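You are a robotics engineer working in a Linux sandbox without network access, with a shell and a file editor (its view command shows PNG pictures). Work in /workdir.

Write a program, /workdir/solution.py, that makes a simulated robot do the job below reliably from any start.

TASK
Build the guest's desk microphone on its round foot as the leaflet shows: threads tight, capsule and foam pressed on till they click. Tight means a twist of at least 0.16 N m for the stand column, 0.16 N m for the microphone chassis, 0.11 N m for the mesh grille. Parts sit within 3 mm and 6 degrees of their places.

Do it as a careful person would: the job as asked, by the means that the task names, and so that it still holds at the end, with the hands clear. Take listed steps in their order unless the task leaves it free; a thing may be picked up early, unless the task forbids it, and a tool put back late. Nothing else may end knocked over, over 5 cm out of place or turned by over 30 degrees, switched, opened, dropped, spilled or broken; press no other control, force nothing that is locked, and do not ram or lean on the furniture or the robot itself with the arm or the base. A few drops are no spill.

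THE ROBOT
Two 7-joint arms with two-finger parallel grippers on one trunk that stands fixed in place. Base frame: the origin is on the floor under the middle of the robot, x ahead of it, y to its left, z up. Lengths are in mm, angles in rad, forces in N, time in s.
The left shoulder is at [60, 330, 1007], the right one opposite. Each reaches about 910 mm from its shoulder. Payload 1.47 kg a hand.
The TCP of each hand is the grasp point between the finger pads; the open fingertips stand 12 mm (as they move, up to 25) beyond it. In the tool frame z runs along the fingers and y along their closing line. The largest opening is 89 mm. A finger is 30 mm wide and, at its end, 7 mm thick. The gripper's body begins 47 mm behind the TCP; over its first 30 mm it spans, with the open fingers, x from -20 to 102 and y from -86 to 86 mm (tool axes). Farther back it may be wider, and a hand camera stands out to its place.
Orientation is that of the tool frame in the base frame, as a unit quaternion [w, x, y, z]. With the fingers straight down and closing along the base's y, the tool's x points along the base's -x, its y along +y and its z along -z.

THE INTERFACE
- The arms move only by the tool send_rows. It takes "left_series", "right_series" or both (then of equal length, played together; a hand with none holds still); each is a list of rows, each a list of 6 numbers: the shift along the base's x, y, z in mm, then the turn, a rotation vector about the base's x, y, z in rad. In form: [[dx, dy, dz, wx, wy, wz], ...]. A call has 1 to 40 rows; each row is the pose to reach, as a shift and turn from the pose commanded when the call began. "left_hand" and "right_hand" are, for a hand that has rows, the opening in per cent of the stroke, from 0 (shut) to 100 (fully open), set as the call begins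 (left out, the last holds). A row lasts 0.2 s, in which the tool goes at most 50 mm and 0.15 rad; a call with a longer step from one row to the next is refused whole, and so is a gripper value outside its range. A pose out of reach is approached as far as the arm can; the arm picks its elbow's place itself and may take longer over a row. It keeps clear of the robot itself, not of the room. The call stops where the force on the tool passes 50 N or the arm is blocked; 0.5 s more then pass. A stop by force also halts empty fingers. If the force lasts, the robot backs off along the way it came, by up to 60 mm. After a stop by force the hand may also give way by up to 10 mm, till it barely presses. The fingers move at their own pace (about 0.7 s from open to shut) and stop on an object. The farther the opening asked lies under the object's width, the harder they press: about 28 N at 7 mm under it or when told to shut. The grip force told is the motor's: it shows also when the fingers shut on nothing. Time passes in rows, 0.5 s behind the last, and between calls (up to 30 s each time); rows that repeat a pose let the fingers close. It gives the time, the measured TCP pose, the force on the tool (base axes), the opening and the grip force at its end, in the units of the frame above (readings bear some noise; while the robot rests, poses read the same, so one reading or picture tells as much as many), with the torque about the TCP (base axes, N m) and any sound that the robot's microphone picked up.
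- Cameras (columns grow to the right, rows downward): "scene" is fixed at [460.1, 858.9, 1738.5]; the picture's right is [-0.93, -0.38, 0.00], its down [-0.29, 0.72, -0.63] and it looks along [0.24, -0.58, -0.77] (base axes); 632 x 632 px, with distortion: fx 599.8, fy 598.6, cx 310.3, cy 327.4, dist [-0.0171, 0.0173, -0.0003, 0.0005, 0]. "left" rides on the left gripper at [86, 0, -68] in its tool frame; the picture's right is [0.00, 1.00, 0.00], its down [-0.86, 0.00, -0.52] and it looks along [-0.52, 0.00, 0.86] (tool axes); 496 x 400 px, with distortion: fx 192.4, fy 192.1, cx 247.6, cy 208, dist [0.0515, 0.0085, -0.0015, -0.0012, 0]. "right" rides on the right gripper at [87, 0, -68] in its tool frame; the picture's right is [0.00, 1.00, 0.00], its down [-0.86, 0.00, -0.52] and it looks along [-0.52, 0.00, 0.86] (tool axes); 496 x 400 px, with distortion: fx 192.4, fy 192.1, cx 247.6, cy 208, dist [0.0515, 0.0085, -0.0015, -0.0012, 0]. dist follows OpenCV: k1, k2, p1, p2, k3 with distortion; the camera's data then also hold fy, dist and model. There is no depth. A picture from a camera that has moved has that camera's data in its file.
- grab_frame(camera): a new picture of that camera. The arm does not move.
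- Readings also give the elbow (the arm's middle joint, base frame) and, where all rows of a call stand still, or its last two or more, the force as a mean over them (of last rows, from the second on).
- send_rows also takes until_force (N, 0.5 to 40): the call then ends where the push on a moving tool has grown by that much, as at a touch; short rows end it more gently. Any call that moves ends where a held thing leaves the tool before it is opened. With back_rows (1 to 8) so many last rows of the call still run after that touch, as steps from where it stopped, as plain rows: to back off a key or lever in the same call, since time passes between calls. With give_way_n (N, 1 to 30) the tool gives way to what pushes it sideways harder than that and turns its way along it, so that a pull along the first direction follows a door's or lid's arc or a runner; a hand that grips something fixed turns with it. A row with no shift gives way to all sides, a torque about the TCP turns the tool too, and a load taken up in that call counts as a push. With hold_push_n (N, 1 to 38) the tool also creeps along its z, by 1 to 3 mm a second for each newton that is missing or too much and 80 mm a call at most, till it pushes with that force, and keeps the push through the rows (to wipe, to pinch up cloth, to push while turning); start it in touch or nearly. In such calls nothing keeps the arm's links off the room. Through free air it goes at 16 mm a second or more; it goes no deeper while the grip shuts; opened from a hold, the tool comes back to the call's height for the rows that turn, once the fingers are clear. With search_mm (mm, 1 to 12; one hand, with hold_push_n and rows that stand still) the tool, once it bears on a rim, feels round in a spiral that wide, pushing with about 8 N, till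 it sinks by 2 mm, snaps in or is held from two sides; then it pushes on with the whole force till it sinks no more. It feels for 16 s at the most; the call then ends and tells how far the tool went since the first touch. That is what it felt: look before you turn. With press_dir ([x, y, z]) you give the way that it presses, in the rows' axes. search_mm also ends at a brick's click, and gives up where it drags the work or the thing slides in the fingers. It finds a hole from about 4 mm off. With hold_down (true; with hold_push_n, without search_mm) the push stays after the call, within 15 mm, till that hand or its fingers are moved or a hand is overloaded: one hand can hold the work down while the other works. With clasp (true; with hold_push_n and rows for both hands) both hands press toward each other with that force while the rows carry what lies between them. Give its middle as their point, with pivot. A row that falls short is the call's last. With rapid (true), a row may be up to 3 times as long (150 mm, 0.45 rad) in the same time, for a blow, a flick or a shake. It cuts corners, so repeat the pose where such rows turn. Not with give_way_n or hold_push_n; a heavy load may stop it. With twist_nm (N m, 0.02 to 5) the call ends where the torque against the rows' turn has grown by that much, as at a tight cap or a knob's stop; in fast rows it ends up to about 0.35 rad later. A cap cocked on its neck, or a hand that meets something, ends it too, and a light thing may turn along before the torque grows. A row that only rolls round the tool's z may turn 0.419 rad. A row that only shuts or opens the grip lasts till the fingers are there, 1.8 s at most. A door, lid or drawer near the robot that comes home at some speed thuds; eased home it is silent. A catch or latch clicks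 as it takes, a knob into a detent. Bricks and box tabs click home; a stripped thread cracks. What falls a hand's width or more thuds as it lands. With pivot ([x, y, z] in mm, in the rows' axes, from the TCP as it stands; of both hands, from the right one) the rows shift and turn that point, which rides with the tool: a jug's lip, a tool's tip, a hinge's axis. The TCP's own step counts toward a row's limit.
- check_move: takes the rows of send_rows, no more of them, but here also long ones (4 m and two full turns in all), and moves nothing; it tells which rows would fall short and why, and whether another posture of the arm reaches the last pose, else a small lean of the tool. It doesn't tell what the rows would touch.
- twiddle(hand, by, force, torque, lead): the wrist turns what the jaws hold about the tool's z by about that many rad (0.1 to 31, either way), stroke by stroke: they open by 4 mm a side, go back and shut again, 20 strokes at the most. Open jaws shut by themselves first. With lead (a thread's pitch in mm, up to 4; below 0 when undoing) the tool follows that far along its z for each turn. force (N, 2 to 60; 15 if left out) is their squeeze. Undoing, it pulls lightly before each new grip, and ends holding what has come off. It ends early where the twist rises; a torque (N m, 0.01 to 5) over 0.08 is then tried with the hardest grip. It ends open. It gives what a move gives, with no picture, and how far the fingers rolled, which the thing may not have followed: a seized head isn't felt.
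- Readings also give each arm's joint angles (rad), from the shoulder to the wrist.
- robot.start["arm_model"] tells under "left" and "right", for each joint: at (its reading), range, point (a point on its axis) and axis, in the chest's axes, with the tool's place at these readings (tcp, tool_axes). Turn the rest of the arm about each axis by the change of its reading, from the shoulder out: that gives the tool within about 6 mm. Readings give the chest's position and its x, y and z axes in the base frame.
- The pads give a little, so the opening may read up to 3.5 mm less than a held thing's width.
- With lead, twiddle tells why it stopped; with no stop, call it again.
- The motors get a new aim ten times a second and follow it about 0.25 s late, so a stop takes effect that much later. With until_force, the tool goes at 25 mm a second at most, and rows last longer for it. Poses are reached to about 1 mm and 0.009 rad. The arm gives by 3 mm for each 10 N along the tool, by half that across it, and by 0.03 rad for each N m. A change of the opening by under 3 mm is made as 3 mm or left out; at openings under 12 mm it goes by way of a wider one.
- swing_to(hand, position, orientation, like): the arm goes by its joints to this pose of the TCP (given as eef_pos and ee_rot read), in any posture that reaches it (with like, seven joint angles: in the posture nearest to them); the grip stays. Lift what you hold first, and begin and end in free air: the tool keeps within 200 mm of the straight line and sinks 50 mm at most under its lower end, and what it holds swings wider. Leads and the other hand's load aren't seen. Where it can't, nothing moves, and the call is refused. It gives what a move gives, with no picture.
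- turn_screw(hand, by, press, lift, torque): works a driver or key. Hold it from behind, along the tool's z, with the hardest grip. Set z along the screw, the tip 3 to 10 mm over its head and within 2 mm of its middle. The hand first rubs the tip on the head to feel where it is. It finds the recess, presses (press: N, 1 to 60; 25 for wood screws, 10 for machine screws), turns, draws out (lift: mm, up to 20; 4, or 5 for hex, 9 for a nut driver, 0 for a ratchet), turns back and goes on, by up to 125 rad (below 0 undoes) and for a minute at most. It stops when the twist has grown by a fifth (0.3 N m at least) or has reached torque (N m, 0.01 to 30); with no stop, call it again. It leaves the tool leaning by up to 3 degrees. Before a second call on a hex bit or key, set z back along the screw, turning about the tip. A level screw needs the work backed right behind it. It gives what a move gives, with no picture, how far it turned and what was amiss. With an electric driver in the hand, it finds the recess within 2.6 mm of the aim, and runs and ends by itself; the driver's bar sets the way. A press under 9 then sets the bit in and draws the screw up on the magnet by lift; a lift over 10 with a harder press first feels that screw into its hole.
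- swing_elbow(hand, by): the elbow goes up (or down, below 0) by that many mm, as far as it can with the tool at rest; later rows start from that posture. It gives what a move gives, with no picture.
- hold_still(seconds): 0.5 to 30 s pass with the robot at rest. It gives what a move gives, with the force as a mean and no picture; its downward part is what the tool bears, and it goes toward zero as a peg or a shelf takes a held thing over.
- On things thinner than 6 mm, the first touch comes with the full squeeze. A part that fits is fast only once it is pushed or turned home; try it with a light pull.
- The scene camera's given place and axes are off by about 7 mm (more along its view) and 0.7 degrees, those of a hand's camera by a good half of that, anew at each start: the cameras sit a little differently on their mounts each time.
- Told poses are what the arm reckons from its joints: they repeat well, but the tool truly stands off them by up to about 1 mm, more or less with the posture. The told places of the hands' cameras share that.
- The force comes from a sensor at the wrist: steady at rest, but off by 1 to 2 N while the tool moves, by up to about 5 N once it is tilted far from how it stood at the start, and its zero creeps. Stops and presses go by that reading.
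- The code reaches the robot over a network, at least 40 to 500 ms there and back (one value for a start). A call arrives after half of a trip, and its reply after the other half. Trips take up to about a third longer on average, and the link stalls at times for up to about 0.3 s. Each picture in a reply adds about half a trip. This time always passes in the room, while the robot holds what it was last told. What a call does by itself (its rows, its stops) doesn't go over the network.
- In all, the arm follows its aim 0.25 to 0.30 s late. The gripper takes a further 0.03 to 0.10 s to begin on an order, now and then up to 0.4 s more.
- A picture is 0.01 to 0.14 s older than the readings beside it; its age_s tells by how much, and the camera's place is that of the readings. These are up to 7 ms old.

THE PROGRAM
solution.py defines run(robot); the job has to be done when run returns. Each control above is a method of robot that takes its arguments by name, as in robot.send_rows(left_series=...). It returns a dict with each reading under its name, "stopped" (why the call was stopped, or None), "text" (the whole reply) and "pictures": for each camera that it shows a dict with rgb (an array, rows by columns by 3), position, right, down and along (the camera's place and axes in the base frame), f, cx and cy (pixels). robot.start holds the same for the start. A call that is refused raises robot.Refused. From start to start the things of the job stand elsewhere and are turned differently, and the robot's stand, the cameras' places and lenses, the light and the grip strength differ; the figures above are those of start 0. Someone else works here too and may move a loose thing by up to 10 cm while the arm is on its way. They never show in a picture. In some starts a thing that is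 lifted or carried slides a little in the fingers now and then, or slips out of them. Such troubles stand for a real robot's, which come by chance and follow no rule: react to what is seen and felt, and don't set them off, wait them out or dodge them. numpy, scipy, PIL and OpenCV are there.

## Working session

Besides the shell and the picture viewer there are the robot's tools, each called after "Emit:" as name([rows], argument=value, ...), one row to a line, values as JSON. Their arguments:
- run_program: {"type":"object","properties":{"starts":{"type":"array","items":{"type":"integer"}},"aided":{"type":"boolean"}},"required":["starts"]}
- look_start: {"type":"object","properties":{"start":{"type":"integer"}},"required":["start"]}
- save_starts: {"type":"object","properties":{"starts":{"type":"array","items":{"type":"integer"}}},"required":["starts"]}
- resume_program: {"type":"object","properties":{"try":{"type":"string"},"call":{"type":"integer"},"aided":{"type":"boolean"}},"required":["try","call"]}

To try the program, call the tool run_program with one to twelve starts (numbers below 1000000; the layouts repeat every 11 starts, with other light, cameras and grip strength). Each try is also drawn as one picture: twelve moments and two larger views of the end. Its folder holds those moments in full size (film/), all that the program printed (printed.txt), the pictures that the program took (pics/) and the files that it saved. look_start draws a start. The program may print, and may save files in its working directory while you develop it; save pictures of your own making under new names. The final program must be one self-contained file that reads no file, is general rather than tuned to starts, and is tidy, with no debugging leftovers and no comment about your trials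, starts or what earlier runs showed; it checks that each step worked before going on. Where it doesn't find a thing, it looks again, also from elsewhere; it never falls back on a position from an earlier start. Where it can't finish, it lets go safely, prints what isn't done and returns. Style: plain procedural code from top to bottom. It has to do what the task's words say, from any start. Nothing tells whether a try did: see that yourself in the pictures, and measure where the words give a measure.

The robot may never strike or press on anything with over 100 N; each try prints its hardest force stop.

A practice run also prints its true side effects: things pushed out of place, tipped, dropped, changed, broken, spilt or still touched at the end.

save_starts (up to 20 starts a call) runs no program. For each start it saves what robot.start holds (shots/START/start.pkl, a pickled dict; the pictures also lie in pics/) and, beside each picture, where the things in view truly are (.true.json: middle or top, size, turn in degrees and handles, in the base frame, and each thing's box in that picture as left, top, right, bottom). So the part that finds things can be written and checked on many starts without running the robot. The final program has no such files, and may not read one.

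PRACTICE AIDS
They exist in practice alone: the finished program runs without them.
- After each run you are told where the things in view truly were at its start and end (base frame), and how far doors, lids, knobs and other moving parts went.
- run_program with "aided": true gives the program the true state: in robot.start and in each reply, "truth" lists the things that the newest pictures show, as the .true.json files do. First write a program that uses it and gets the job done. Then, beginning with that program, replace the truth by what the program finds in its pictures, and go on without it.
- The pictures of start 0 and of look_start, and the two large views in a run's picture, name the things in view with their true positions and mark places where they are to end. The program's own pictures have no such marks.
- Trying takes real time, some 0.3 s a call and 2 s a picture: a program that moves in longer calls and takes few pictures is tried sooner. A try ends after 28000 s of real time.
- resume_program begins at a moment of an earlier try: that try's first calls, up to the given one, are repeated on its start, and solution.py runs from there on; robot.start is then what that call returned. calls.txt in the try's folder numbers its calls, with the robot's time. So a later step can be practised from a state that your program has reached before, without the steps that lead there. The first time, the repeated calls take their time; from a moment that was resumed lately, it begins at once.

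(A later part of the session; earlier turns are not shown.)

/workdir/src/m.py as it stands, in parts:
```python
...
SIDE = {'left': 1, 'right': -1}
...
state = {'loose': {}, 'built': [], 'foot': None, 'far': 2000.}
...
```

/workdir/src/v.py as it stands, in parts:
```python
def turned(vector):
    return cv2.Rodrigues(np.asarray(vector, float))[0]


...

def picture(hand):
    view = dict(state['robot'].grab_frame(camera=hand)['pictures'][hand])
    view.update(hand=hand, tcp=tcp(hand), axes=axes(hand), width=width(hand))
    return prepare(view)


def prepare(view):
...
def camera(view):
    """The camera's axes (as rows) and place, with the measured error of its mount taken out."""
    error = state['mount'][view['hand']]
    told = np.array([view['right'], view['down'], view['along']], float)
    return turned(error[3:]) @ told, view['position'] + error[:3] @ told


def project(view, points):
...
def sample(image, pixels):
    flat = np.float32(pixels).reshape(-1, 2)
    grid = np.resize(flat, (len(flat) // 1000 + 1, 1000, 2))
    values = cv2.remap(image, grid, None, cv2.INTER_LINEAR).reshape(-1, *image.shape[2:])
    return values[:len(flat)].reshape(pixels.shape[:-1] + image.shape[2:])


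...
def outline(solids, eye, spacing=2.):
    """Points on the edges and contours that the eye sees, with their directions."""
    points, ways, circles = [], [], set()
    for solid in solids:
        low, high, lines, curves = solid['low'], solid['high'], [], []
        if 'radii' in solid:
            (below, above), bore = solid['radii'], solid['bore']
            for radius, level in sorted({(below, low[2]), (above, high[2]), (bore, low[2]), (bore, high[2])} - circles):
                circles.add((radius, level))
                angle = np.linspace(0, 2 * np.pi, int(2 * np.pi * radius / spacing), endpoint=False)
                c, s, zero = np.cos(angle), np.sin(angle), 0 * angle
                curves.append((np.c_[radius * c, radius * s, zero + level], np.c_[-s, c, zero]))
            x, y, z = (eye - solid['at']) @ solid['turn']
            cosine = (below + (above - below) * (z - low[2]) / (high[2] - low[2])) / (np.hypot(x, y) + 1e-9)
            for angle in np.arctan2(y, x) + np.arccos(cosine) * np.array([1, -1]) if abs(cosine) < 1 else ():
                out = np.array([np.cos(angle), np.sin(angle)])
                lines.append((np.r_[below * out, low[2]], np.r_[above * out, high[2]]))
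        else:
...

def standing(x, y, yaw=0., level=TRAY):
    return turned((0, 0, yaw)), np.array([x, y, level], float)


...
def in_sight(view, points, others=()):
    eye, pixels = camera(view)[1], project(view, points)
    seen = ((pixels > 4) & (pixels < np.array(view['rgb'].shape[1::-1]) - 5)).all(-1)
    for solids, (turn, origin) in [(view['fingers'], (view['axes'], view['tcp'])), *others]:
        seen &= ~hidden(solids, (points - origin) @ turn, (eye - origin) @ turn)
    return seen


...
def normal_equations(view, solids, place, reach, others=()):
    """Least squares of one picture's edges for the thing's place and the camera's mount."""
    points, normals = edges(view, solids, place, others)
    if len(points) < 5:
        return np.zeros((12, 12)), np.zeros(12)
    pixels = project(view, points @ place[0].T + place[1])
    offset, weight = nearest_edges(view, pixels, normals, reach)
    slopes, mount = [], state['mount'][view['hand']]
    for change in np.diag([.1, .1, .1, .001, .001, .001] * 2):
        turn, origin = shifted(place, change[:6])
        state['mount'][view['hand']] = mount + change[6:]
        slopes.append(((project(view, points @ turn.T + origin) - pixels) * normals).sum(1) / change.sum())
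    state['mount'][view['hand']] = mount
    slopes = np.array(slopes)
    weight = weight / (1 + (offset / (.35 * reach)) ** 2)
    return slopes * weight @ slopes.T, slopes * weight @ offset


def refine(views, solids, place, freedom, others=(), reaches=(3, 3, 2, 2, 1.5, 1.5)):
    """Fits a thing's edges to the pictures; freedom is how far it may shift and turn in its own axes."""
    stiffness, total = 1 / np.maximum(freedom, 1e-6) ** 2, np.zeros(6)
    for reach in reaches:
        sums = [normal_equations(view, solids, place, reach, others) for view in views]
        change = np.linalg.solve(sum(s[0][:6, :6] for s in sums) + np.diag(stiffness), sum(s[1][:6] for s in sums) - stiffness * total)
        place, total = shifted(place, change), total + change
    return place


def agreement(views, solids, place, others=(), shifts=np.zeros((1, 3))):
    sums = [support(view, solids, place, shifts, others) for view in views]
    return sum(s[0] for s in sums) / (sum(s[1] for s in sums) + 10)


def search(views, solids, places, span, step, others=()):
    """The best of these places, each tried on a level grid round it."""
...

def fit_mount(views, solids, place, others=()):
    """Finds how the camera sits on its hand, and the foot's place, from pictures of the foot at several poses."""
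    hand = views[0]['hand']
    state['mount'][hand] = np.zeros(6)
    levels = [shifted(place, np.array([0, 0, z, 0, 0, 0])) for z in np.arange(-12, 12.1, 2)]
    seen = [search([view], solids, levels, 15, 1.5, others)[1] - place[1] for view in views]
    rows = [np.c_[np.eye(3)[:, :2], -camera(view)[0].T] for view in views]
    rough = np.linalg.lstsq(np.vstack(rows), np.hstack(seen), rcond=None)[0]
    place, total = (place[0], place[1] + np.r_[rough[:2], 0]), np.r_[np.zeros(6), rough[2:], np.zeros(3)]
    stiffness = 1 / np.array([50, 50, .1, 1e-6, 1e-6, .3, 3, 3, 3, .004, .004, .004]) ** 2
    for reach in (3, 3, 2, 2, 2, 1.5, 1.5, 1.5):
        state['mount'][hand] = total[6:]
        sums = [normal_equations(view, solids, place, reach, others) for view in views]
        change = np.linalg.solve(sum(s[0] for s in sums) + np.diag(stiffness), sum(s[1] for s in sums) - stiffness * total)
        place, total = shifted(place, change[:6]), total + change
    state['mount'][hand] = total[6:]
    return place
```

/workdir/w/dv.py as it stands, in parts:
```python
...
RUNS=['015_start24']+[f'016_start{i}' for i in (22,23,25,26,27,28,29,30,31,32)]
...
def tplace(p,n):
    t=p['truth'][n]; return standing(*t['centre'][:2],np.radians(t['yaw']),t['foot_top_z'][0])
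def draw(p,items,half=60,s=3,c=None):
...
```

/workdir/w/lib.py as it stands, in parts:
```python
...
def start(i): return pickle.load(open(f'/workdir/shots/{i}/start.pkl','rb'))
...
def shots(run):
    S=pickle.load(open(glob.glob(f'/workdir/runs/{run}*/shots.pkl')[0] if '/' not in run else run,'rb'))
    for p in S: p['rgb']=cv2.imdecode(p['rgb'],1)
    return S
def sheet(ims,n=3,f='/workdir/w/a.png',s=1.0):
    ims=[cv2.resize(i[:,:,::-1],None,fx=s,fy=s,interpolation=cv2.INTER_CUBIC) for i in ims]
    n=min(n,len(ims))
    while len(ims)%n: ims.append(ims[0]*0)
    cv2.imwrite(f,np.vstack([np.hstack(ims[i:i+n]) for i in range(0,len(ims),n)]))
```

View /workdir/w/a.png

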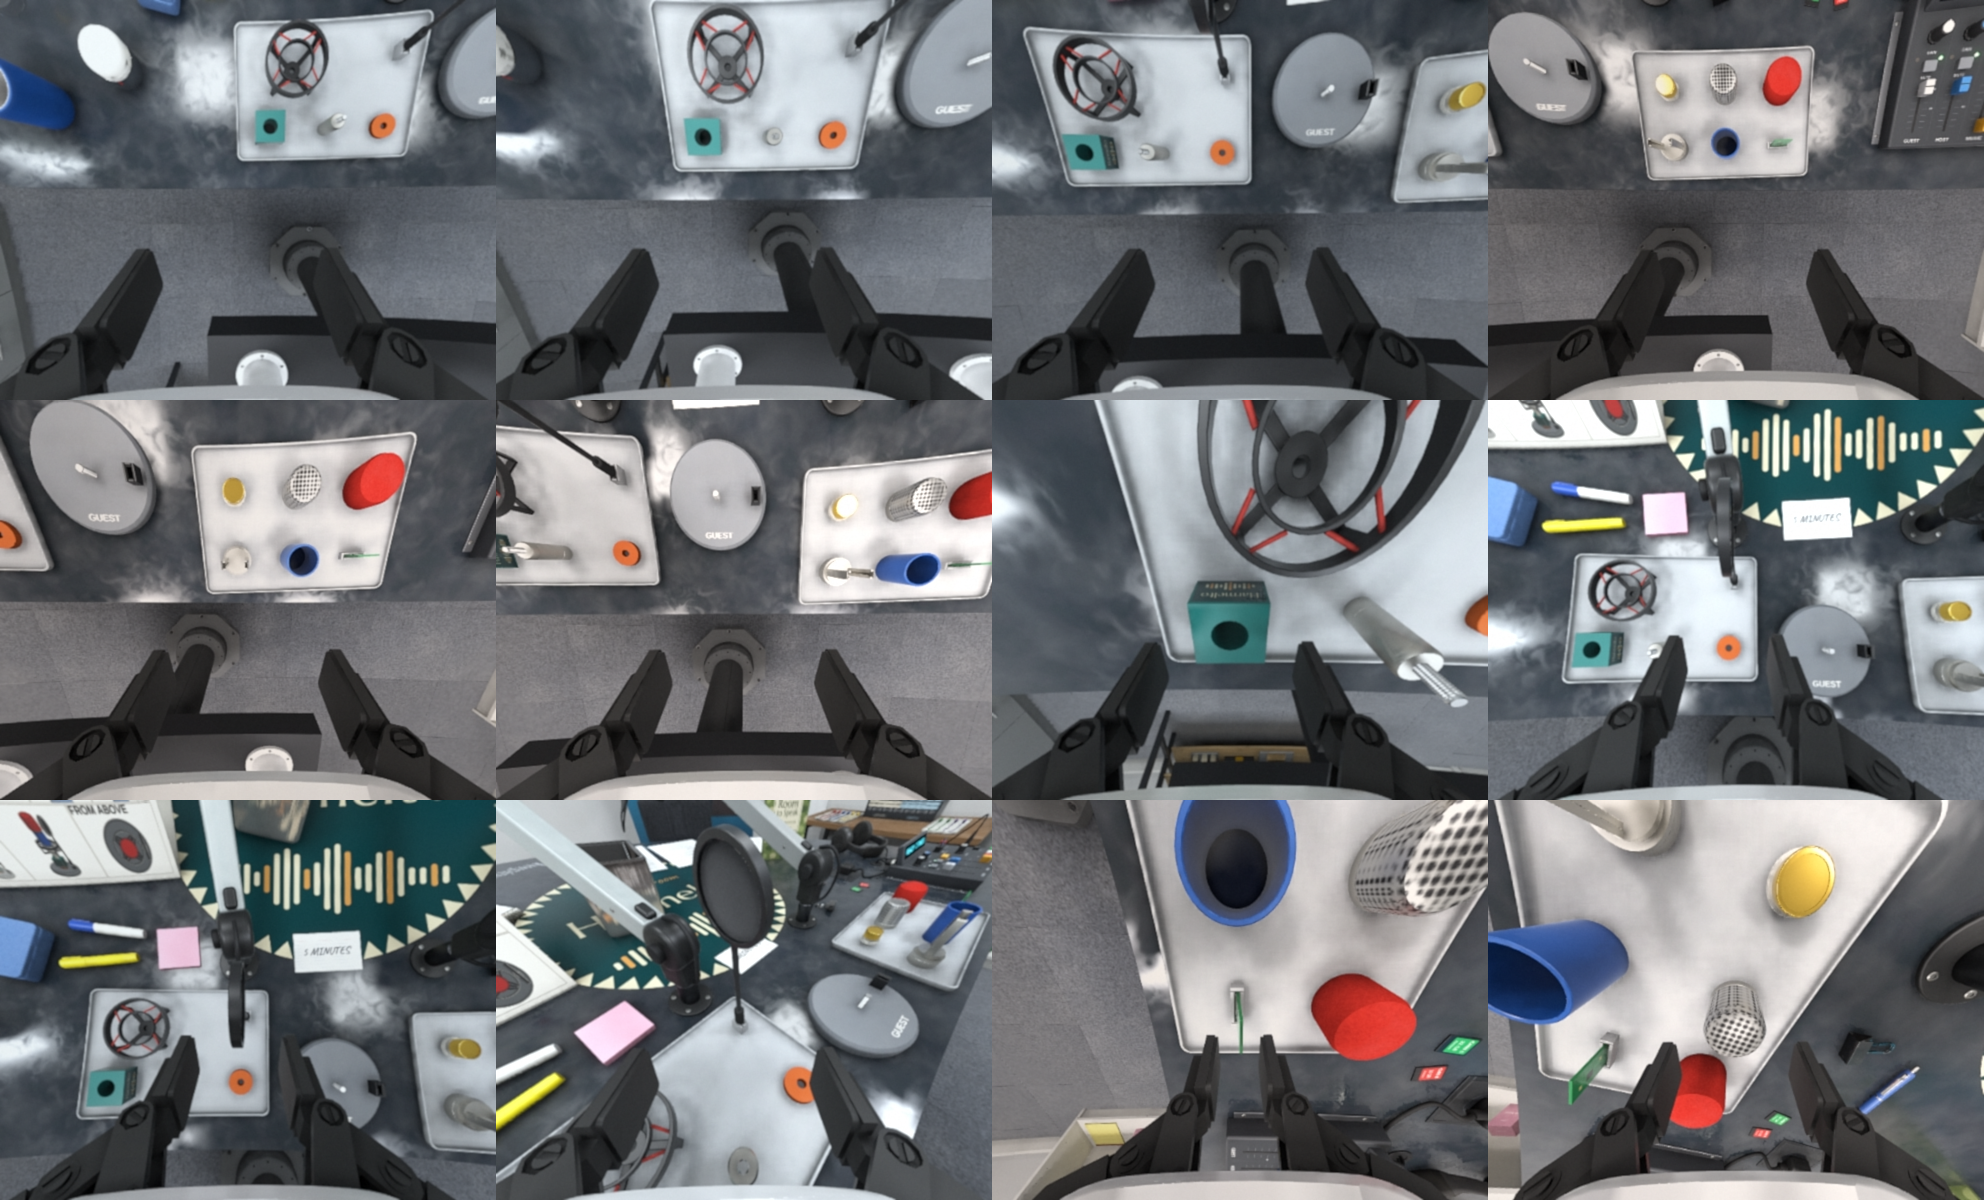

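```bash
cd /workdir/w && cat e1.py; ls ../runs/014_start7 ../runs/014_start7/pics | head -60; cat > t1.py <<'E'
from dv import *
for r in RUNS:
    S=shots(r); t=S[5]['truth']
    print(r,*[(n,t[n]['centre'][:2],t[n]['yaw']) for n in ('foot','screen','chassis','mount')],t['screen']['tilt'])
print(t['screen']); print(t.keys())
E
python3 t1.py
```

```text
def run(robot):
    S['robot'] = robot; upd(robot.start)
    h = 'right'
    mv(h, [600, -250, 1000], down(0)); snap(h); rel(h, [0, 0, 0])
    pick(h, 'grille', 802, 0, 70, 1025)
    over(h, 'grille', 1020, 2.8, 1025); print(S['r']['right_joint angles'])
    rel(h, [0, 0, -45], 15, until_force=3); show('down', h, 'grille')
    for i in range(4):
        if i: grip(h, 60); rel(h, [0, 0, 0], 12, w=(0, 0, 4.65)); grip(h, 0)
        t = S['r']['time_s']; r = rel(h, [0, 0, -.7], 12, w=(0, 0, -4.65)); show('turn', h, 'grille'); print(S['r']['right_joint angles'], r['time_s'] - t)
    for i in range(24):
        r = rel(h, [0, 0, 0], 1, w=(0, 0, -.04)); print(r['right_torque'][2], [T(n)['yaw'] for n in ('grille', 'chassis', 'foot')], r.get('heard'))
        if abs(r['right_torque'][2]) > .55: break
    grip(h, 62); rel(h, [0, 0, 40], 2)
    mv(h, [600, -350, 1025], down(0)); snap(h); rel(h, [0, 0, 0])
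    n = 'windscreen'; R = down(0)
    mv(h, [*tp(n), 850], R, hand=80); fine(h, [*tp(n), 810], R)
    for w in (60, 56):
        grip(h, w); show('grip', h, n)
    mv(h, [*tp(n), 1050], R, step=20)
    over(h, 'windscreen', 1047, 0, 1050); shot(h, 'f0')
    rel(h, [0, 0, -55], 25, until_force=3); show('down', h, 'windscreen')
    grip(h, 75); show('let', h, 'windscreen'); mv(h, [*tp('foot'), 1060], R); shot(h, 'f1'); grip(h, 14)
    rel(h, [0, 0, -55], 25, until_force=3); show('down', h, 'windscreen')
    for i in range(12):
        r = rel(h, [0, 0, -2], 2); print(r[h + '_eef_pos'][2], r[h + '_ft_force'], T('windscreen')['centre'][2], r.get('heard'))
        if r[h + '_ft_force'][2] > 26 or 'heard' in r['text']: break
    rel(h, [0, 0, 60], 2); show('let', h, 'windscreen'); shot(h, 'f2')
    mv(h, [450, -350, 1040], down(0)); snap('scene'); rel(h, [0, 0, 0])
    h = 'left'; c = tp('screen'); R = down(-.02, .65); f = tp('foot')
    mv(h, [c[0] - 20, c[1] + 130, 900], down(-1.57, 1.0)); shot(h, 'p0')
    mv(h, [c[0] - 20, c[1] + 90, 800], down(-1.57, 1.0)); shot(h, 'p1')
    mv(h, [c[0] - 20, c[1] + 130, 1030], down(-1.57, 1.0))
    mv(h, [c[0] - 20, c[1] + 20, 1030], R, hand=40); shot(h, 'p2')
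    fine(h, [c[0] - 50, c[1], 1020], R); fine(h, [c[0] - 19, c[1], 969], R); grip(h, 0); show('grip', h, 'screen')
    rel(h, [0, 0, 50], 10); show('lift', h, 'screen'); shot(h, 'p3')
    for p in ([f[0] + 70, f[1] + 60], [f[0] + 70, f[1] - 75], [f[0] - 19, f[1] - 75], [f[0] - 19, f[1] - 60]):
        mv(h, [*p, 1019], R, step=15); show('carry', h, 'screen')
    mv('right', [f[0], f[1] - 200, 900], down(-1.57)); mv('right', [f[0], f[1] - 125, 800], down(-1.57, -.3)); shot('right', 'p4'); shot('scene', 's')
../runs/014_start7:
calls.txt
film
film.png
pics
printed.txt
shots.pkl
solution.py

../runs/014_start7/pics:
329_right.json
329_right.png
331_right.json
331_right.png
398_right.json
398_right.png
414_right.json
414_right.png
419_right.json
419_right.png
433_right.json
433_right.png
435_scene.json
435_scene.png
438_left.json
438_left.png
440_left.json
440_left.png
443_left.json
443_left.png
454_left.json
454_left.png
462_right.json
462_right.png
463_scene.json
463_scene.png
015_start24 ('foot', [620.0, 0.0], -90.0) ('screen', [649.0, 166.0], -85.0) ('chassis', [538.0, -174.0], -94.0) ('mount', [614.0, 341.0], -85.0) 2
016_start22 ('foot', [670.0, 0.0], -90.0) ('screen', [698.0, 149.0], -87.0) ('chassis', [596.0, -177.0], -95.0) ('mount', [669.0, 325.0], -87.0) 2
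016_start23 ('foot', [670.0, 50.0], -90.0) ('screen', [683.0, 236.0], -92.0) ('chassis', [593.0, -112.0], -91.0) ('mount', [669.0, 414.0], -92.0) 2
016_start25 ('foot', [670.0, 0.0], -90.0) ('screen', [690.0, 177.0], -94.0) ('chassis', [556.0, -198.0], -84.0) ('mount', [684.0, 355.0], -94.0) 2
016_start26 ('foot', [720.0, -50.0], -90.0) ('screen', [750.0, 107.0], -89.0) ('chassis', [603.0, -254.0], -88.0) ('mount', [728.0, 284.0], -89.0) 2
016_start27 ('foot', [720.0, 50.0], -90.0) ('screen', [729.0, 229.0], -88.0) ('chassis', [643.0, -134.0], -93.0) ('mount', [703.0, 405.0], -88.0) 2
016_start28 ('foot', [670.0, 50.0], -90.0) ('screen', [685.0, 211.0], -86.0) ('chassis', [554.0, -130.0], -88.0) ('mount', [653.0, 386.0], -86.0) 2
016_start29 ('foot', [620.0, 50.0], -90.0) ('screen', [620.0, 196.0], -91.0) ('chassis', [527.0, -151.0], -96.0) ('mount', [602.0, 373.0], -91.0) 2
016_start30 ('foot', [670.0, 50.0], -90.0) ('screen', [684.0, 222.0], -95.0) ('chassis', [556.0, -138.0], -85.0) ('mount', [680.0, 400.0], -95.0) 2
016_start31 ('foot', [670.0, -50.0], -90.0) ('screen', [677.0, 101.0], -94.0) ('chassis', [556.0, -219.0], -88.0) ('mount', [670.0, 279.0], -94.0) 2
016_start32 ('foot', [720.0, 0.0], -90.0) ('screen', [728.0, 184.0], -85.0) ('chassis', [618.0, -196.0], -88.0) ('mount', [694.0, 359.0], -85.0) 2
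{'name': 'pop screen', 'centre': [728.0, 184.0, 868.0], 'size': [14.0, 76.0, 228.0], 'yaw': -85.0, 'tilt': 2, 'foot_top_z': [754.0, 982.0]}
dict_keys(['ring', 'cube', 'mount', 'board', 'sleeve', 'screen', 'column', 'chassis', 'capsule', 'grille', 'foam', 'fader', 'mug', 'dial', 'tray', 'button', 'swivel', 'foot', 'notes', 'clip'])
```

```bash
cd /workdir && head -c 3500 runs/012_start7/printed.txt; echo; python3 -c "
import pickle
s=pickle.load(open('shots/0/start.pkl','rb'))
print([ (j['range']) for j in s['arm_model']['left']['joints']] if 'joints' in s['arm_model']['left'] else s['arm_model']['left'])"
```

```text
[0.194, 0.51, 0.625, 1.403, -0.304, 1.328, 1.185]
grip board [507.5, -349.9, 818.3] F [-2.2, 0.4, 0.3] T [0.0, 0.19, -0.03] w 2.3 23.6  ('board', [508.0, -350.0, 781.0], -96.0, 1)
lifted [508.7, -350.3, 1015.3] F [0.4, 0.1, -0.3] T [-0.01, 0.06, 0.01] w 2.3 23.6  ('board', [509.0, -349.0, 978.0], -96.0, 1)
over [534.2, 31.9, 1008.3] F [0.2, 0.3, -0.4] T [-0.03, 0.04, 0.0] w 2.3 22.7  ('board', [534.0, 33.0, 971.0], -110.0, 1) ('foot', [535.0, 33.0, 772.0], -90.0, 0)
down [534.8, 32.0, 964.3] F [1.0, -0.1, 0.4] T [-0.02, 0.0, -0.01] w 2.3 23.7  ('board', [535.0, 33.0, 927.0], -110.0, 1)
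let [534.3, 32.4, 965.4] F [0.4, 0.1, 0.2] T [-0.01, 0.07, 0.01] w 20.0 0.1  ('board', [536.0, 34.0, 903.0], -110.0, 0)
grip sleeve [517.0, -250.1, 820.9] F [-0.4, -0.2, 2.4] T [0.02, 0.08, 0.02] w 47.6 26.9  ('sleeve', [518.0, -250.0, 786.0], -96.0, 1)
lifted [517.5, -249.6, 1014.5] F [0.5, 0.0, -1.1] T [0.0, 0.08, 0.01] w 47.6 26.6  ('sleeve', [518.0, -249.0, 980.0], -96.0, 1)
over [535.0, 32.4, 1010.2] F [0.4, 0.5, -0.7] T [-0.06, 0.06, 0.01] w 47.6 26.7  ('sleeve', [535.0, 33.0, 976.0], -96.0, 1) ('foot', [535.0, 33.0, 772.0], -90.0, 0)
down [535.3, 32.7, 936.6] F [-0.1, -0.4, 1.7] T [-0.01, 0.07, 0.01] w 47.6 26.8  ('sleeve', [535.0, 33.0, 902.0], -96.0, 1) ('board', [536.0, 34.0, 903.0], -110.0, 0)
let [534.9, 32.7, 975.0] F [0.5, 0.6, -0.6] T [-0.08, 0.08, 0.0] w 62.1 0.0  ('sleeve', [535.0, 33.0, 902.0], -96.0, 0)
grip capsule [626.8, -160.9, 796.5] F [0.1, 0.1, -0.3] T [0.01, 0.07, 0.01] w 31.5 27.0  ('capsule', [628.0, -161.0, 769.0], -96.0, 0)
lifted [627.6, -161.3, 999.4] F [0.3, 0.2, -0.6] T [-0.02, 0.05, 0.0] w 31.5 26.6  ('capsule', [628.0, -161.0, 972.0], -96.0, 0)
over [535.1, 32.2, 990.0] F [0.5, 0.2, -0.7] T [-0.02, 0.07, 0.01] w 31.5 27.2  ('capsule', [535.0, 32.0, 963.0], -95.0, 0) ('foot', [535.0, 33.0, 772.0], -90.0, 0)
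down [535.3, 32.2, 975.8] F [0.3, 0.2, 0.2] T [0.0, 0.05, 0.0] w 31.5 27.1 ['stopped in row 17 (right hand): force'] ('capsule', [535.0, 33.0, 948.0], -95.0, 0)
p [535.3, 32.3, 975.7] F [0.3, 0.2, 2.0] T [-0.01, 0.06, 0.01] w 31.5 26.7  ('capsule', [535.0, 33.0, 948.0], -95.0, 0)
p [535.4, 32.3, 975.7] F [-0.4, -0.5, 5.2] T [-0.07, 0.09, 0.01] w 31.5 26.9  ('capsule', [535.0, 33.0, 948.0], -95.0, 0)
p [535.5, 32.5, 975.7] F [-0.8, -0.9, 6.4] T [-0.06, 0.1, 0.01] w 31.5 27.1  ('capsule', [535.0, 33.0, 948.0], -95.0, 0)
p [535.4, 32.5, 975.6] F [-0.1, 0.0, 8.7] T [-0.07, 0.09, 0.01] w 31.5 27.0  ('capsule', [535.0, 33.0, 948.0], -95.0, 0)
p [535.5, 32.6, 975.6] F [-0.3, -0.3, 10.1] T [-0.09, 0.12, 0.01] w 31.5 27.2  ('capsule', [536.0, 33.0, 948.0], -95.0, 0)
p [535.6, 32.7, 975.5] F [-1.1, -1.4, 12.9] T [-0.06, 0.15, 0.01] w 31.5 27.1  ('capsule', [536.0, 33.0, 948.0], -95.0, 0)
p [535.4, 32.8, 975.6] F [-1.6, -1.8, 14.2] T [-0.11, 0.14, 0.01] w 31.5 26.9  ('capsule', [536.0, 33.0, 948.0], -95.0, 0)
p [535.4, 33.0, 975.5] F [-2.6, -2.4, 16.9] T [-0.13, 0.18, 0.01] w 31.5 26.6  ('capsule', [536.0, 34.0, 948.0], -95.0, 1)
p [535.1, 32.8, 974.4] F [-3.7, -3.4, 17.2] T [-0.13, 0.2, 0.02] w 31.5 26.8 ['heard: snap'] ('capsule', [535.0, 33.0, 947.0], -96.0, 1)
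p [535.2, 32.7, 974.4] F [-4.2, -2.9, 18.4] T [-0.11, 0.23, 0.02] w 31.5 26.4  ('capsule', [535.0, 33.0, 947.0], -96.0, 0)
p [535.2, 32.7, 974.3] F [-4.2, -4.2, 21.1] T [-0.12, 0.22, 0.04] w 31.5 27.0  ('capsule', [535.0, 33.0, 947.0], -96.0, 0)
p [535.2, 32.8, 974.1] F [-4.4, -4.5, 22.1] T [-0.14, 0.24, 0.05] w 31.5 26.4  ('capsule', [535.0, 33.0, 947.0], -96.0, 0)
l
{'at': [-0.43581, 0.13282, -0.31206, 1.67482, 0.04154, 1.34024, 2.38813], 'range': [[-3.05433, 3.05433], [-2.02458, 2.05949], [-3.05433, 3.05433], [-0.05236, 3.15905], [-3.05433, 3.05433], [-1.65806, 3.10669], [-3.05433, 3.05433]], 'point': [[60.0, 330.0, 0.0], [60.0, 330.0, 0.0], [95.2, 346.4, 290.4], [133.2, 381.9, 283.8], [391.2, 620.1, 281.1], [391.2, 620.1, 281.1], [446.6, 672.2, 184.1]], 'axis': [[0.0, 0.0, -1.0], [-0.4221, 0.9065, 0.0], [-0.12, -0.0559, -0.9912], [-0.6777, 0.7343, 0.0406], [-0.7092, -0.6671, 0.2281], [-0.6852, 0.7284, 0.0002], [-0.0001, -0.0004, 1.0]], 'slides': [False, False, False, False, False, False, False], 'tcp': [446.6, 672.3, 34.3], 'tool_axes': [[-1.0, -0.0014, -0.0001], [-0.0014, 1.0, 0.0004], [0.0001, 0.0004, -1.0]]}
```

```bash
cd /workdir/w && cat > t1.py <<'E'
from dv import *
C=pickle.load(open('cal.pkl','rb'))
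ims=[]
for r in RUNS:
    S=shots(r)
    for h in SIDE: state['mount'][h]=C[r,h][0]
    V=[prepare(p) for p in S if p['tag'].startswith('screen')]
    t=tplace(V[0],'screen'); c=t[1]+[0,0,114]
    best=[]
    for a in np.arange(-.04,.041,.01):
        for b in np.arange(-.04,.041,.01):
            R=t[0]@turned((a,b,0)); pl=(R,c-R[:,2]*114); best.append((agreement(V,SHAPE['screen'][1:],pl)[0],a,b,pl))
    s,a,b,pl=max(best,key=lambda x:x[0])
    pl=refine(V,SHAPE['screen'][1:],pl,[2,2,2,.02,.02,.05])
    print(r,round(s,2),agreement(V,SHAPE['screen'][1:],pl),np.degrees(cv2.Rodrigues(t[0].T@pl[0])[0].ravel()),pl[1]+pl[0][:,2]*114-c)
    if len(ims)<9: ims+=[draw(v,[('screen',pl)],120,2.6) for v in V]
sheet(ims[:6],3)
E
python3 t1.py
```

```text
015_start24 0.52 [0.53] [-0.23 -2.16 -0.83] [-0.12 -0.04 -0.2 ]
016_start22 0.44 [0.51] [-0.2  -2.06 -0.2 ] [ 0.33  1.01 -0.52]
016_start23 0.52 [0.54] [-0.16 -1.97 -0.03] [-0.07  0.07 -0.35]
016_start25 0.45 [0.49] [ 0.03 -1.9  -0.47] [ 1.18 -0.71 -0.65]
016_start26 0.41 [0.46] [-0.46 -2.04 -0.19] [ 0.45  0.83 -0.9 ]
016_start27 0.5 [0.53] [-0.03 -2.09 -0.45] [-0.47 -0.4  -0.13]
016_start28 0.5 [0.55] [-0.14 -2.19 -0.38] [ 0.04 -1.02 -0.35]
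016_start29 0.43 [0.48] [-0.41 -2.15  0.72] [ 1.5   0.34 -0.6 ]
016_start30 0.46 [0.47] [-0.21 -1.91 -0.36] [ 0.86 -0.25 -0.32]
016_start31 0.49 [0.52] [-0.12 -2.08 -0.28] [ 0.64 -0.32 -0.27]
016_start32 0.46 [0.51] [-0.32 -2.25 -0.56] [-0.57  0.72 -0.56]
```

View /workdir/w/a.png

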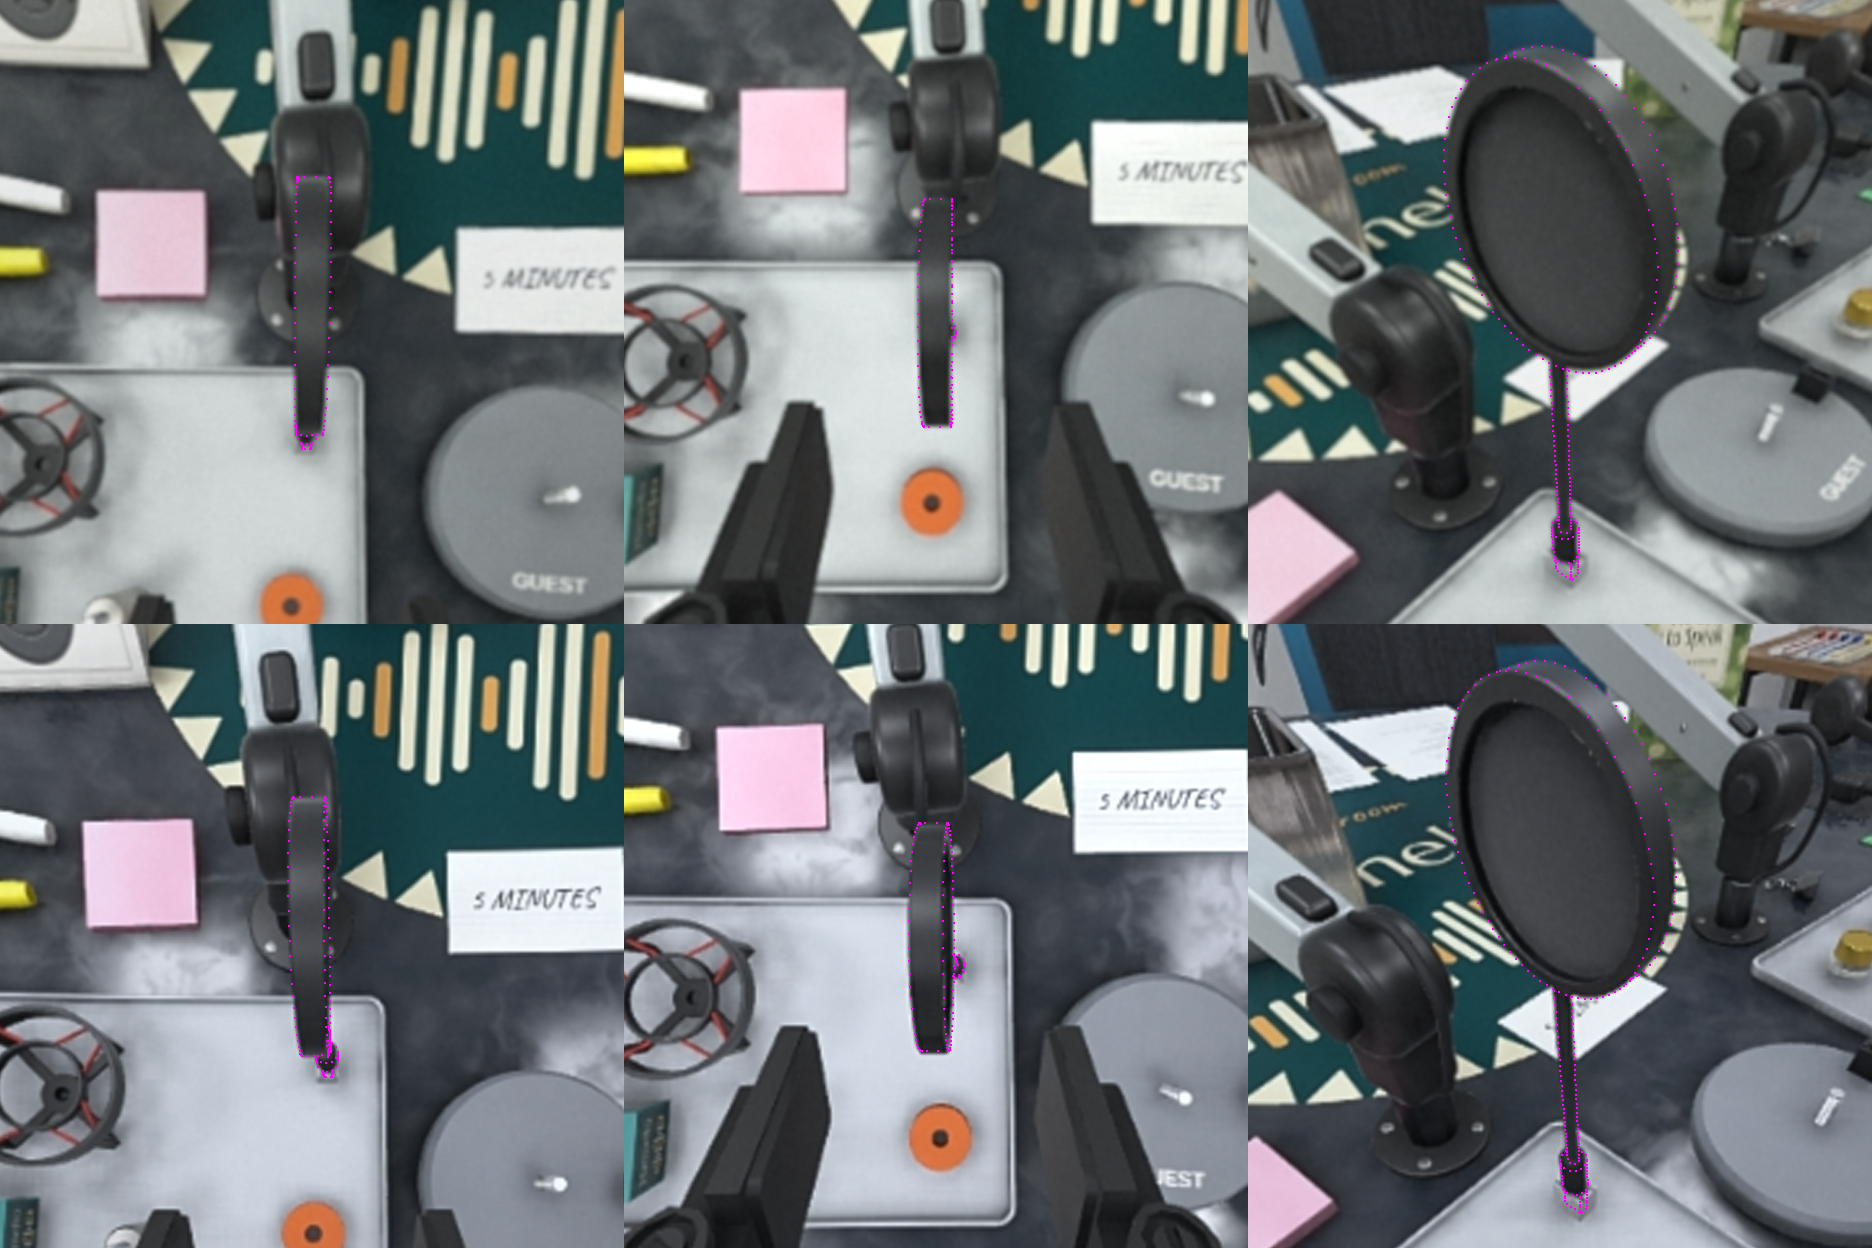

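```bash
cd /workdir && cp -r src w/src_old && cat > src/m.py <<'E'
"""Builds the guest's desk microphone on its round foot.

Lengths are in mm and angles in rad. A hand's pose is (x, y, z, yaw, pitch). A thing's place is
(axes, origin), with the origin in the middle of its underside.
"""
import cv2
import numpy as np
from scipy.spatial.transform import Rotation

SIDE = {'left': 1, 'right': -1}
SHOULDER = {hand: np.array([60., 330. * side, 1007.]) for hand, side in SIDE.items()}
DESK, TRAY, FOOT_TOP = 750., 754., 770.
UP = np.array([0., 0., 1.])

# The parts in the leaflet's order. 'grip' is the TCP's height over the part's underside, 'held' and 'clear' are
# the openings on the part and off it. The underside meets the work at 'mouth', is known to have gone in below
# 'entered', comes to rest at 'touch' and ends at 'seat'.
COLUMNS = 'hand radius height grip held clear mouth entered touch seat'.split()
PART = {name: dict(zip(COLUMNS, row)) for name, row in dict(
    ring=('left', 21, 10, 25, 40, 62, 795, 783, 770, 770),
    column=('left', 12, 82, 58, 24, 50, 795, 789, 784, 780),
    cube=('left', 37, 36, 44, 52, 76, 862, 792, 780, 780),
    mount=('left', 50, 42, 49, 36, 14, 862, 852, 842, 842),
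    chassis=('right', 24, 88, 76, 39, 62, 862, 857.5, 853, 850),
    board=('right', 17, 54, 64, 2.3, 26, 938, 920, 905, 876),
    sleeve=('right', 24, 64, 61, 48, 70, 938, 873, 870, 870),
    capsule=('right', 18, 30, 42, 31.5, 56, 941, 935.5, 933, 932),
    grille=('right', 24, 50, 38, 47.5, 70, 962, 940.5, 937, 934),
    foam=('right', 30, 54, 41, 56, 82, 984, 955, 940, 940),
    screen=('left', 38, 228, 215, 9, 40, 792, 778, 770, 770)).items()}

state = {}


class Trouble(Exception):
    """A step did not go as it should."""


# Shapes

def turned(vector):
    return cv2.Rodrigues(np.asarray(vector, float))[0]


def wrap(angle, period=2 * np.pi):
    return (angle + period / 2) % period - period / 2


def drum(radius, bottom, top, bore=0., top_radius=None, at=(0, 0, 0), turn=(0, 0, 0)):
    return dict(radii=(radius, top_radius or radius), bore=bore, low=np.array([-1e3, -1e3, bottom]),
                high=np.array([1e3, 1e3, top]), at=np.array(at, float), turn=turned(turn))


def block(low, high, yaw=0.):
    return dict(low=np.minimum(low, high) * 1., high=np.maximum(low, high) * 1., at=np.zeros(3), turn=turned((0, 0, yaw)))


DIAGONALS = np.pi / 4 + np.arange(4) * np.pi / 2
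SHAPE = dict(
    tray=[block((-160, -110, 0), (160, 110, 8))],
    foot=[drum(78, 0, 16), drum(78, 16, 20, top_radius=73.2), drum(4.3, 20, 44.5), block((53, -10.4, 20), (67.2, 10.4, 39.5))],
    ring=[drum(20.8, 0, 10, bore=5.3)],
    column=[drum(11.4, 0, 62.7), drum(4, 62.7, 81.7)],
    cube=[block((-26, -26, 0), (26, 26, 36)), drum(12.8, 0, 36)],
    mount=[drum(50, 30, 42, bore=46.3), drum(28.5, 33.5, 41, bore=26), drum(13.4, 0, 9),
           *[block((13.4, -3.8, 0), (50, 3.8, 3), a) for a in DIAGONALS],
           *[block((47, -3.8, 3), (50, 3.8, 30), a) for a in DIAGONALS]],
    chassis=[drum(24, 0, 20), drum(20.7, 20, 26), *[block((13.6, -5.5, 26), (19.3, 5.5, 85), a) for a in (0, np.pi)]],
    board=[block((-15.5, -1, 0), (15.5, 1, 54))],
    sleeve=[drum(24, 0, 63.5, bore=21)],
    capsule=[drum(18.2, 6, 14.3), drum(15.8, 14.3, 29)],
    grille=[drum(23.7, 0, 7), drum(23.3, 7, 45.3), drum(23.3, 45.3, 49.5, top_radius=21)],
    foam=[drum(29.2, 0, 46.5)],
    screen=[block((-3, -6, 0), (3, 6, 22)), drum(7, 22, 46), drum(3, 46, 152),
            drum(38, -4.5, 4.5, at=(0, 0, 190), turn=(0, np.pi / 2, 0))])


def standing(x, y, yaw=0., level=TRAY):
    return turned((0, 0, yaw)), np.array([x, y, level], float)


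def shifted(place, shift=(0, 0, 0), turn=(0, 0, 0)):
    """A place moved and turned in its own axes."""
    return place[0] @ turned(turn), place[1] + place[0] @ shift


def heading(place):
    return np.arctan2(place[0][1, 0], place[0][0, 0])


def seat(name):
    """Where a part belongs."""
    return shifted(state['foot'], (60 * (name == 'screen'), 0, PART[name]['seat'] - DESK))


def things(*skipped):
    """The shapes and places of what is known to stand on the desk."""
    places = {'foot': state['foot'], **state['loose'], **{name: seat(name) for name in state['built']}}
    return [(SHAPE[name], place) for name, place in places.items() if place and name not in skipped]


def distance(solids, place, points):
    """How near the nearest of the points comes to a thing."""
    gaps = []
    for solid in solids:
        local = ((points - place[1]) @ place[0] - solid['at']) @ solid['turn']
        beyond = np.maximum(solid['low'] - local, local - solid['high'])
        if 'radii' in solid:
            beyond[..., 0] = np.hypot(local[..., 0], local[..., 1]) - max(solid['radii'])
        gaps.append((beyond.clip(0) ** 2).sum(-1))
    return np.sqrt(np.min(gaps, 0))


# Moving

def tool_axes(yaw, pitch=0.):
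    """Fingers down, the camera toward yaw, the fingers swung toward the camera's side by pitch."""
    c, s, cp, sp = np.cos(yaw), np.sin(yaw), np.cos(pitch), np.sin(pitch)
    return np.array([[c * cp, s, c * sp], [s * cp, -c, s * sp], [sp, 0, -cp]])


def tcp(hand):
    return np.array(state['reply'][hand + '_eef_pos'], float)


def axes(hand):
    return Rotation.from_quat(np.roll(state['reply'][hand + '_ee_rot'], -1)).as_matrix()


def width(hand):
    return state['reply'][hand + '_grip_width']


def fingertip(opening):
    """How far the fingertips stand beyond the TCP."""
    return np.interp(opening, [0, 30, 48, 59, 75, 89], [24.5, 24, 22.8, 21, 17, 12])


def outward(hand, spot):
    return np.arctan2(spot[1] - SHOULDER[hand][1], spot[0] - SHOULDER[hand][0])


def pose(hand):
    spot, turn = tcp(hand), axes(hand)
    ahead = outward(hand, spot)
    yaw = ahead + wrap(np.arctan2(turn[0, 1], -turn[1, 1]) - ahead)
    return np.r_[spot, yaw, np.arctan2(turn[2, 0], -turn[2, 2])]


def moved(goal, shift):
    return np.r_[goal[:3] + shift, goal[3:]]


def reachable(hand, goal, stretch=637., twist=2.65):
    along = tool_axes(*goal[3:])[:, 2]
    wrist = np.asarray(goal[:3]) - 247 * along - SHOULDER[hand]
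    axial = wrist @ along
    return (np.hypot(axial, np.linalg.norm(wrist - axial * along) - 76) < stretch
            and abs(goal[3] - outward(hand, goal)) < twist)


def send(hand, rows, opening=None, **options):
    """Sends rows; a stop that was not asked for is a trouble."""
    asked = bool(options)
    if opening is not None:
        options[hand + '_hand'] = float(np.clip(opening / .89, 0, 100))
    options[hand + '_series'] = np.asarray(rows, float).tolist()
    reply = state['reply'] = state['robot'].send_rows(**options)
    state['clicked'] |= 'snap' in reply['text'] or 'click' in reply['text']
    if 'left the tool' in (reply['stopped'] or ''):
        state['held'] = None
        raise Trouble('it slipped out of the fingers')
    if reply['stopped'] and not asked:
        raise Trouble(reply['stopped'])
    return reply


def between(start, goals, step, turn):
    poses = []
    for goal in np.atleast_2d(np.asarray(goals, float)):
        change = goal - start
        count = int(np.ceil(max(1e-3, np.linalg.norm(change[:3]) / step, np.linalg.norm(change[3:]) / turn)))
        poses += [start + change * (k + 1) / count for k in range(count)]
        start = goal
    return poses


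def move(hand, goals, opening=None, step=40., **options):
    """Goes through the poses in straight lines, and tells whether it was stopped."""
    poses = between(pose(hand), goals, step, .135)
    for first in range(0, len(poses), 38):
        rows = [np.zeros(6)]
        for goal in between(pose(hand), poses[first:first + 38], 48, .14)[:40]:
            turn = Rotation.from_matrix(tool_axes(*goal[3:]) @ axes(hand).T).as_rotvec()
            if np.linalg.norm(turn - rows[-1][3:]) > np.pi:
                turn *= 1 - 2 * np.pi / np.linalg.norm(turn)
            rows.append(np.r_[goal[:3] - tcp(hand), turn])
        if send(hand, rows[1:], opening, **options)['stopped']:
            return True
    return False


def nudge(hand, shift, step=15., **options):
    """Shifts the commanded pose, and tells whether it was stopped."""
    count = int(np.linalg.norm(shift) // step) + 1
    return bool(send(hand, np.outer(np.arange(1, count + 1) / count, np.r_[shift, 0, 0, 0]), **options)['stopped'])


def grip(hand, opening):
    send(hand, [np.zeros(6)], opening)


def roll(hand, angle, sink=0., step=.39, **options):
    """Turns the upright hand about its own axis, anticlockwise seen from above, and tells whether it was stopped."""
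    count = int(abs(angle) // step) + 1
    return bool(send(hand, np.outer(np.arange(1, count + 1) / count, [0, 0, -sink, 0, 0, angle]), **options)['stopped'])


def hand_spheres(opening):
    """The hand as spheres in its own axes: x, y, z, radius."""
    spheres = [(60, 0, -85, 18), (95, 0, -82, 19), (-42, 0, -100, 20), (0, 0, -190, 42), (0, 0, -240, 45)]
    for side in (1, -1):
        spheres += [(x, side * (opening / 2 + 5), z, 7) for x in (-9, 9) for z in (17, 2, -13)]
        spheres += [(0, side * (opening / 2 + 18), -30, 15), (0, side * (38 + .42 * opening), -58, 16),
                    (0, side * 20, -68, 24), (0, side * 24, -100, 30), (0, side * 16, -145, 38)]
    return np.array(spheres, float)


def clearance(poses, spheres, *skipped):
    """The least gap, over these poses, to the known things and to all that stands behind the trays."""
    centres = np.array([p[:3] + spheres[:, :3] @ tool_axes(*p[3:]).T for p in poses])
    behind = np.hypot((state['far'] - centres[..., 0]).clip(0), (centres[..., 2] - 930).clip(0))
    gaps = [behind] + [distance(solids, place, centres) for solids, place in things(*skipped)]
    return (np.min(gaps, 0) - spheres[:, 3]).min()


def route(hand, goal, spheres):
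    """The shortest of some simple ways to a pose that keeps clear of the things; else the clearest."""
    start, ways = pose(hand), []
    for level in [start[2], start[2] + 30, *np.arange(goal[2], 1080, 30)]:
        first, last = np.r_[start[:2], level, start[3:]], np.r_[goal[:2], level, goal[3:]]
        ways += [[last], [first, last]]
        for lane in min(start[0], goal[0]) - np.array([0, 50, 100, 160]):
            ways.append([first, np.r_[lane, first[1:]], np.r_[lane, last[1:]], last])
            ways.append([np.r_[lane, first[1:]], np.r_[lane, last[1:]], last])
    ways = [[b for a, b in zip([start] + way, way + [goal]) if np.abs(a - b).max() > .01] or [goal] for way in ways]
    ways = [way for way in ways if all(reachable(hand, p, 645, 2.9) for p in way[:-1])] + [[goal]]
    ways.sort(key=lambda way: len(between(start, way, 10, .035)))
    wanted = min(20., clearance([start, goal], spheres) - 1)
    gaps = []
    for way in ways:
        gaps.append(clearance(between(start, way, 15, .14), spheres))
        if gaps[-1] >= wanted:
            break
    return ways[np.argmax(gaps)]


def travel(hand, goal, opening=None):
    """Goes to a pose, round the things in the way."""
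    spheres = hand_spheres(max(opening or 0, width(hand)))
    if state['held'] and state['held']['hand'] == hand:
        part, (turn, origin) = PART[state['held']['name']], state['held']['place']
        rim = [(part['radius'] * np.cos(a), part['radius'] * np.sin(a), z) for a in np.arange(12) * np.pi / 6 for z in (0, part['height'])]
        spheres = np.r_[spheres, np.c_[rim @ turn.T + origin, np.full(24, 2)]]
    move(hand, route(hand, np.asarray(goal, float), spheres), opening, 25 if state['held'] else 40)


def withdraw(hand):
    travel(hand, [430, 330 * SIDE[hand], 1000, 0, .2])
E
python3 - <<'E'
import re
s=open('/workdir/src/v.py').read()
s='\n\n# Seeing\n\n'+s[s.index('def picture(hand)'):]
def cut(s,name):
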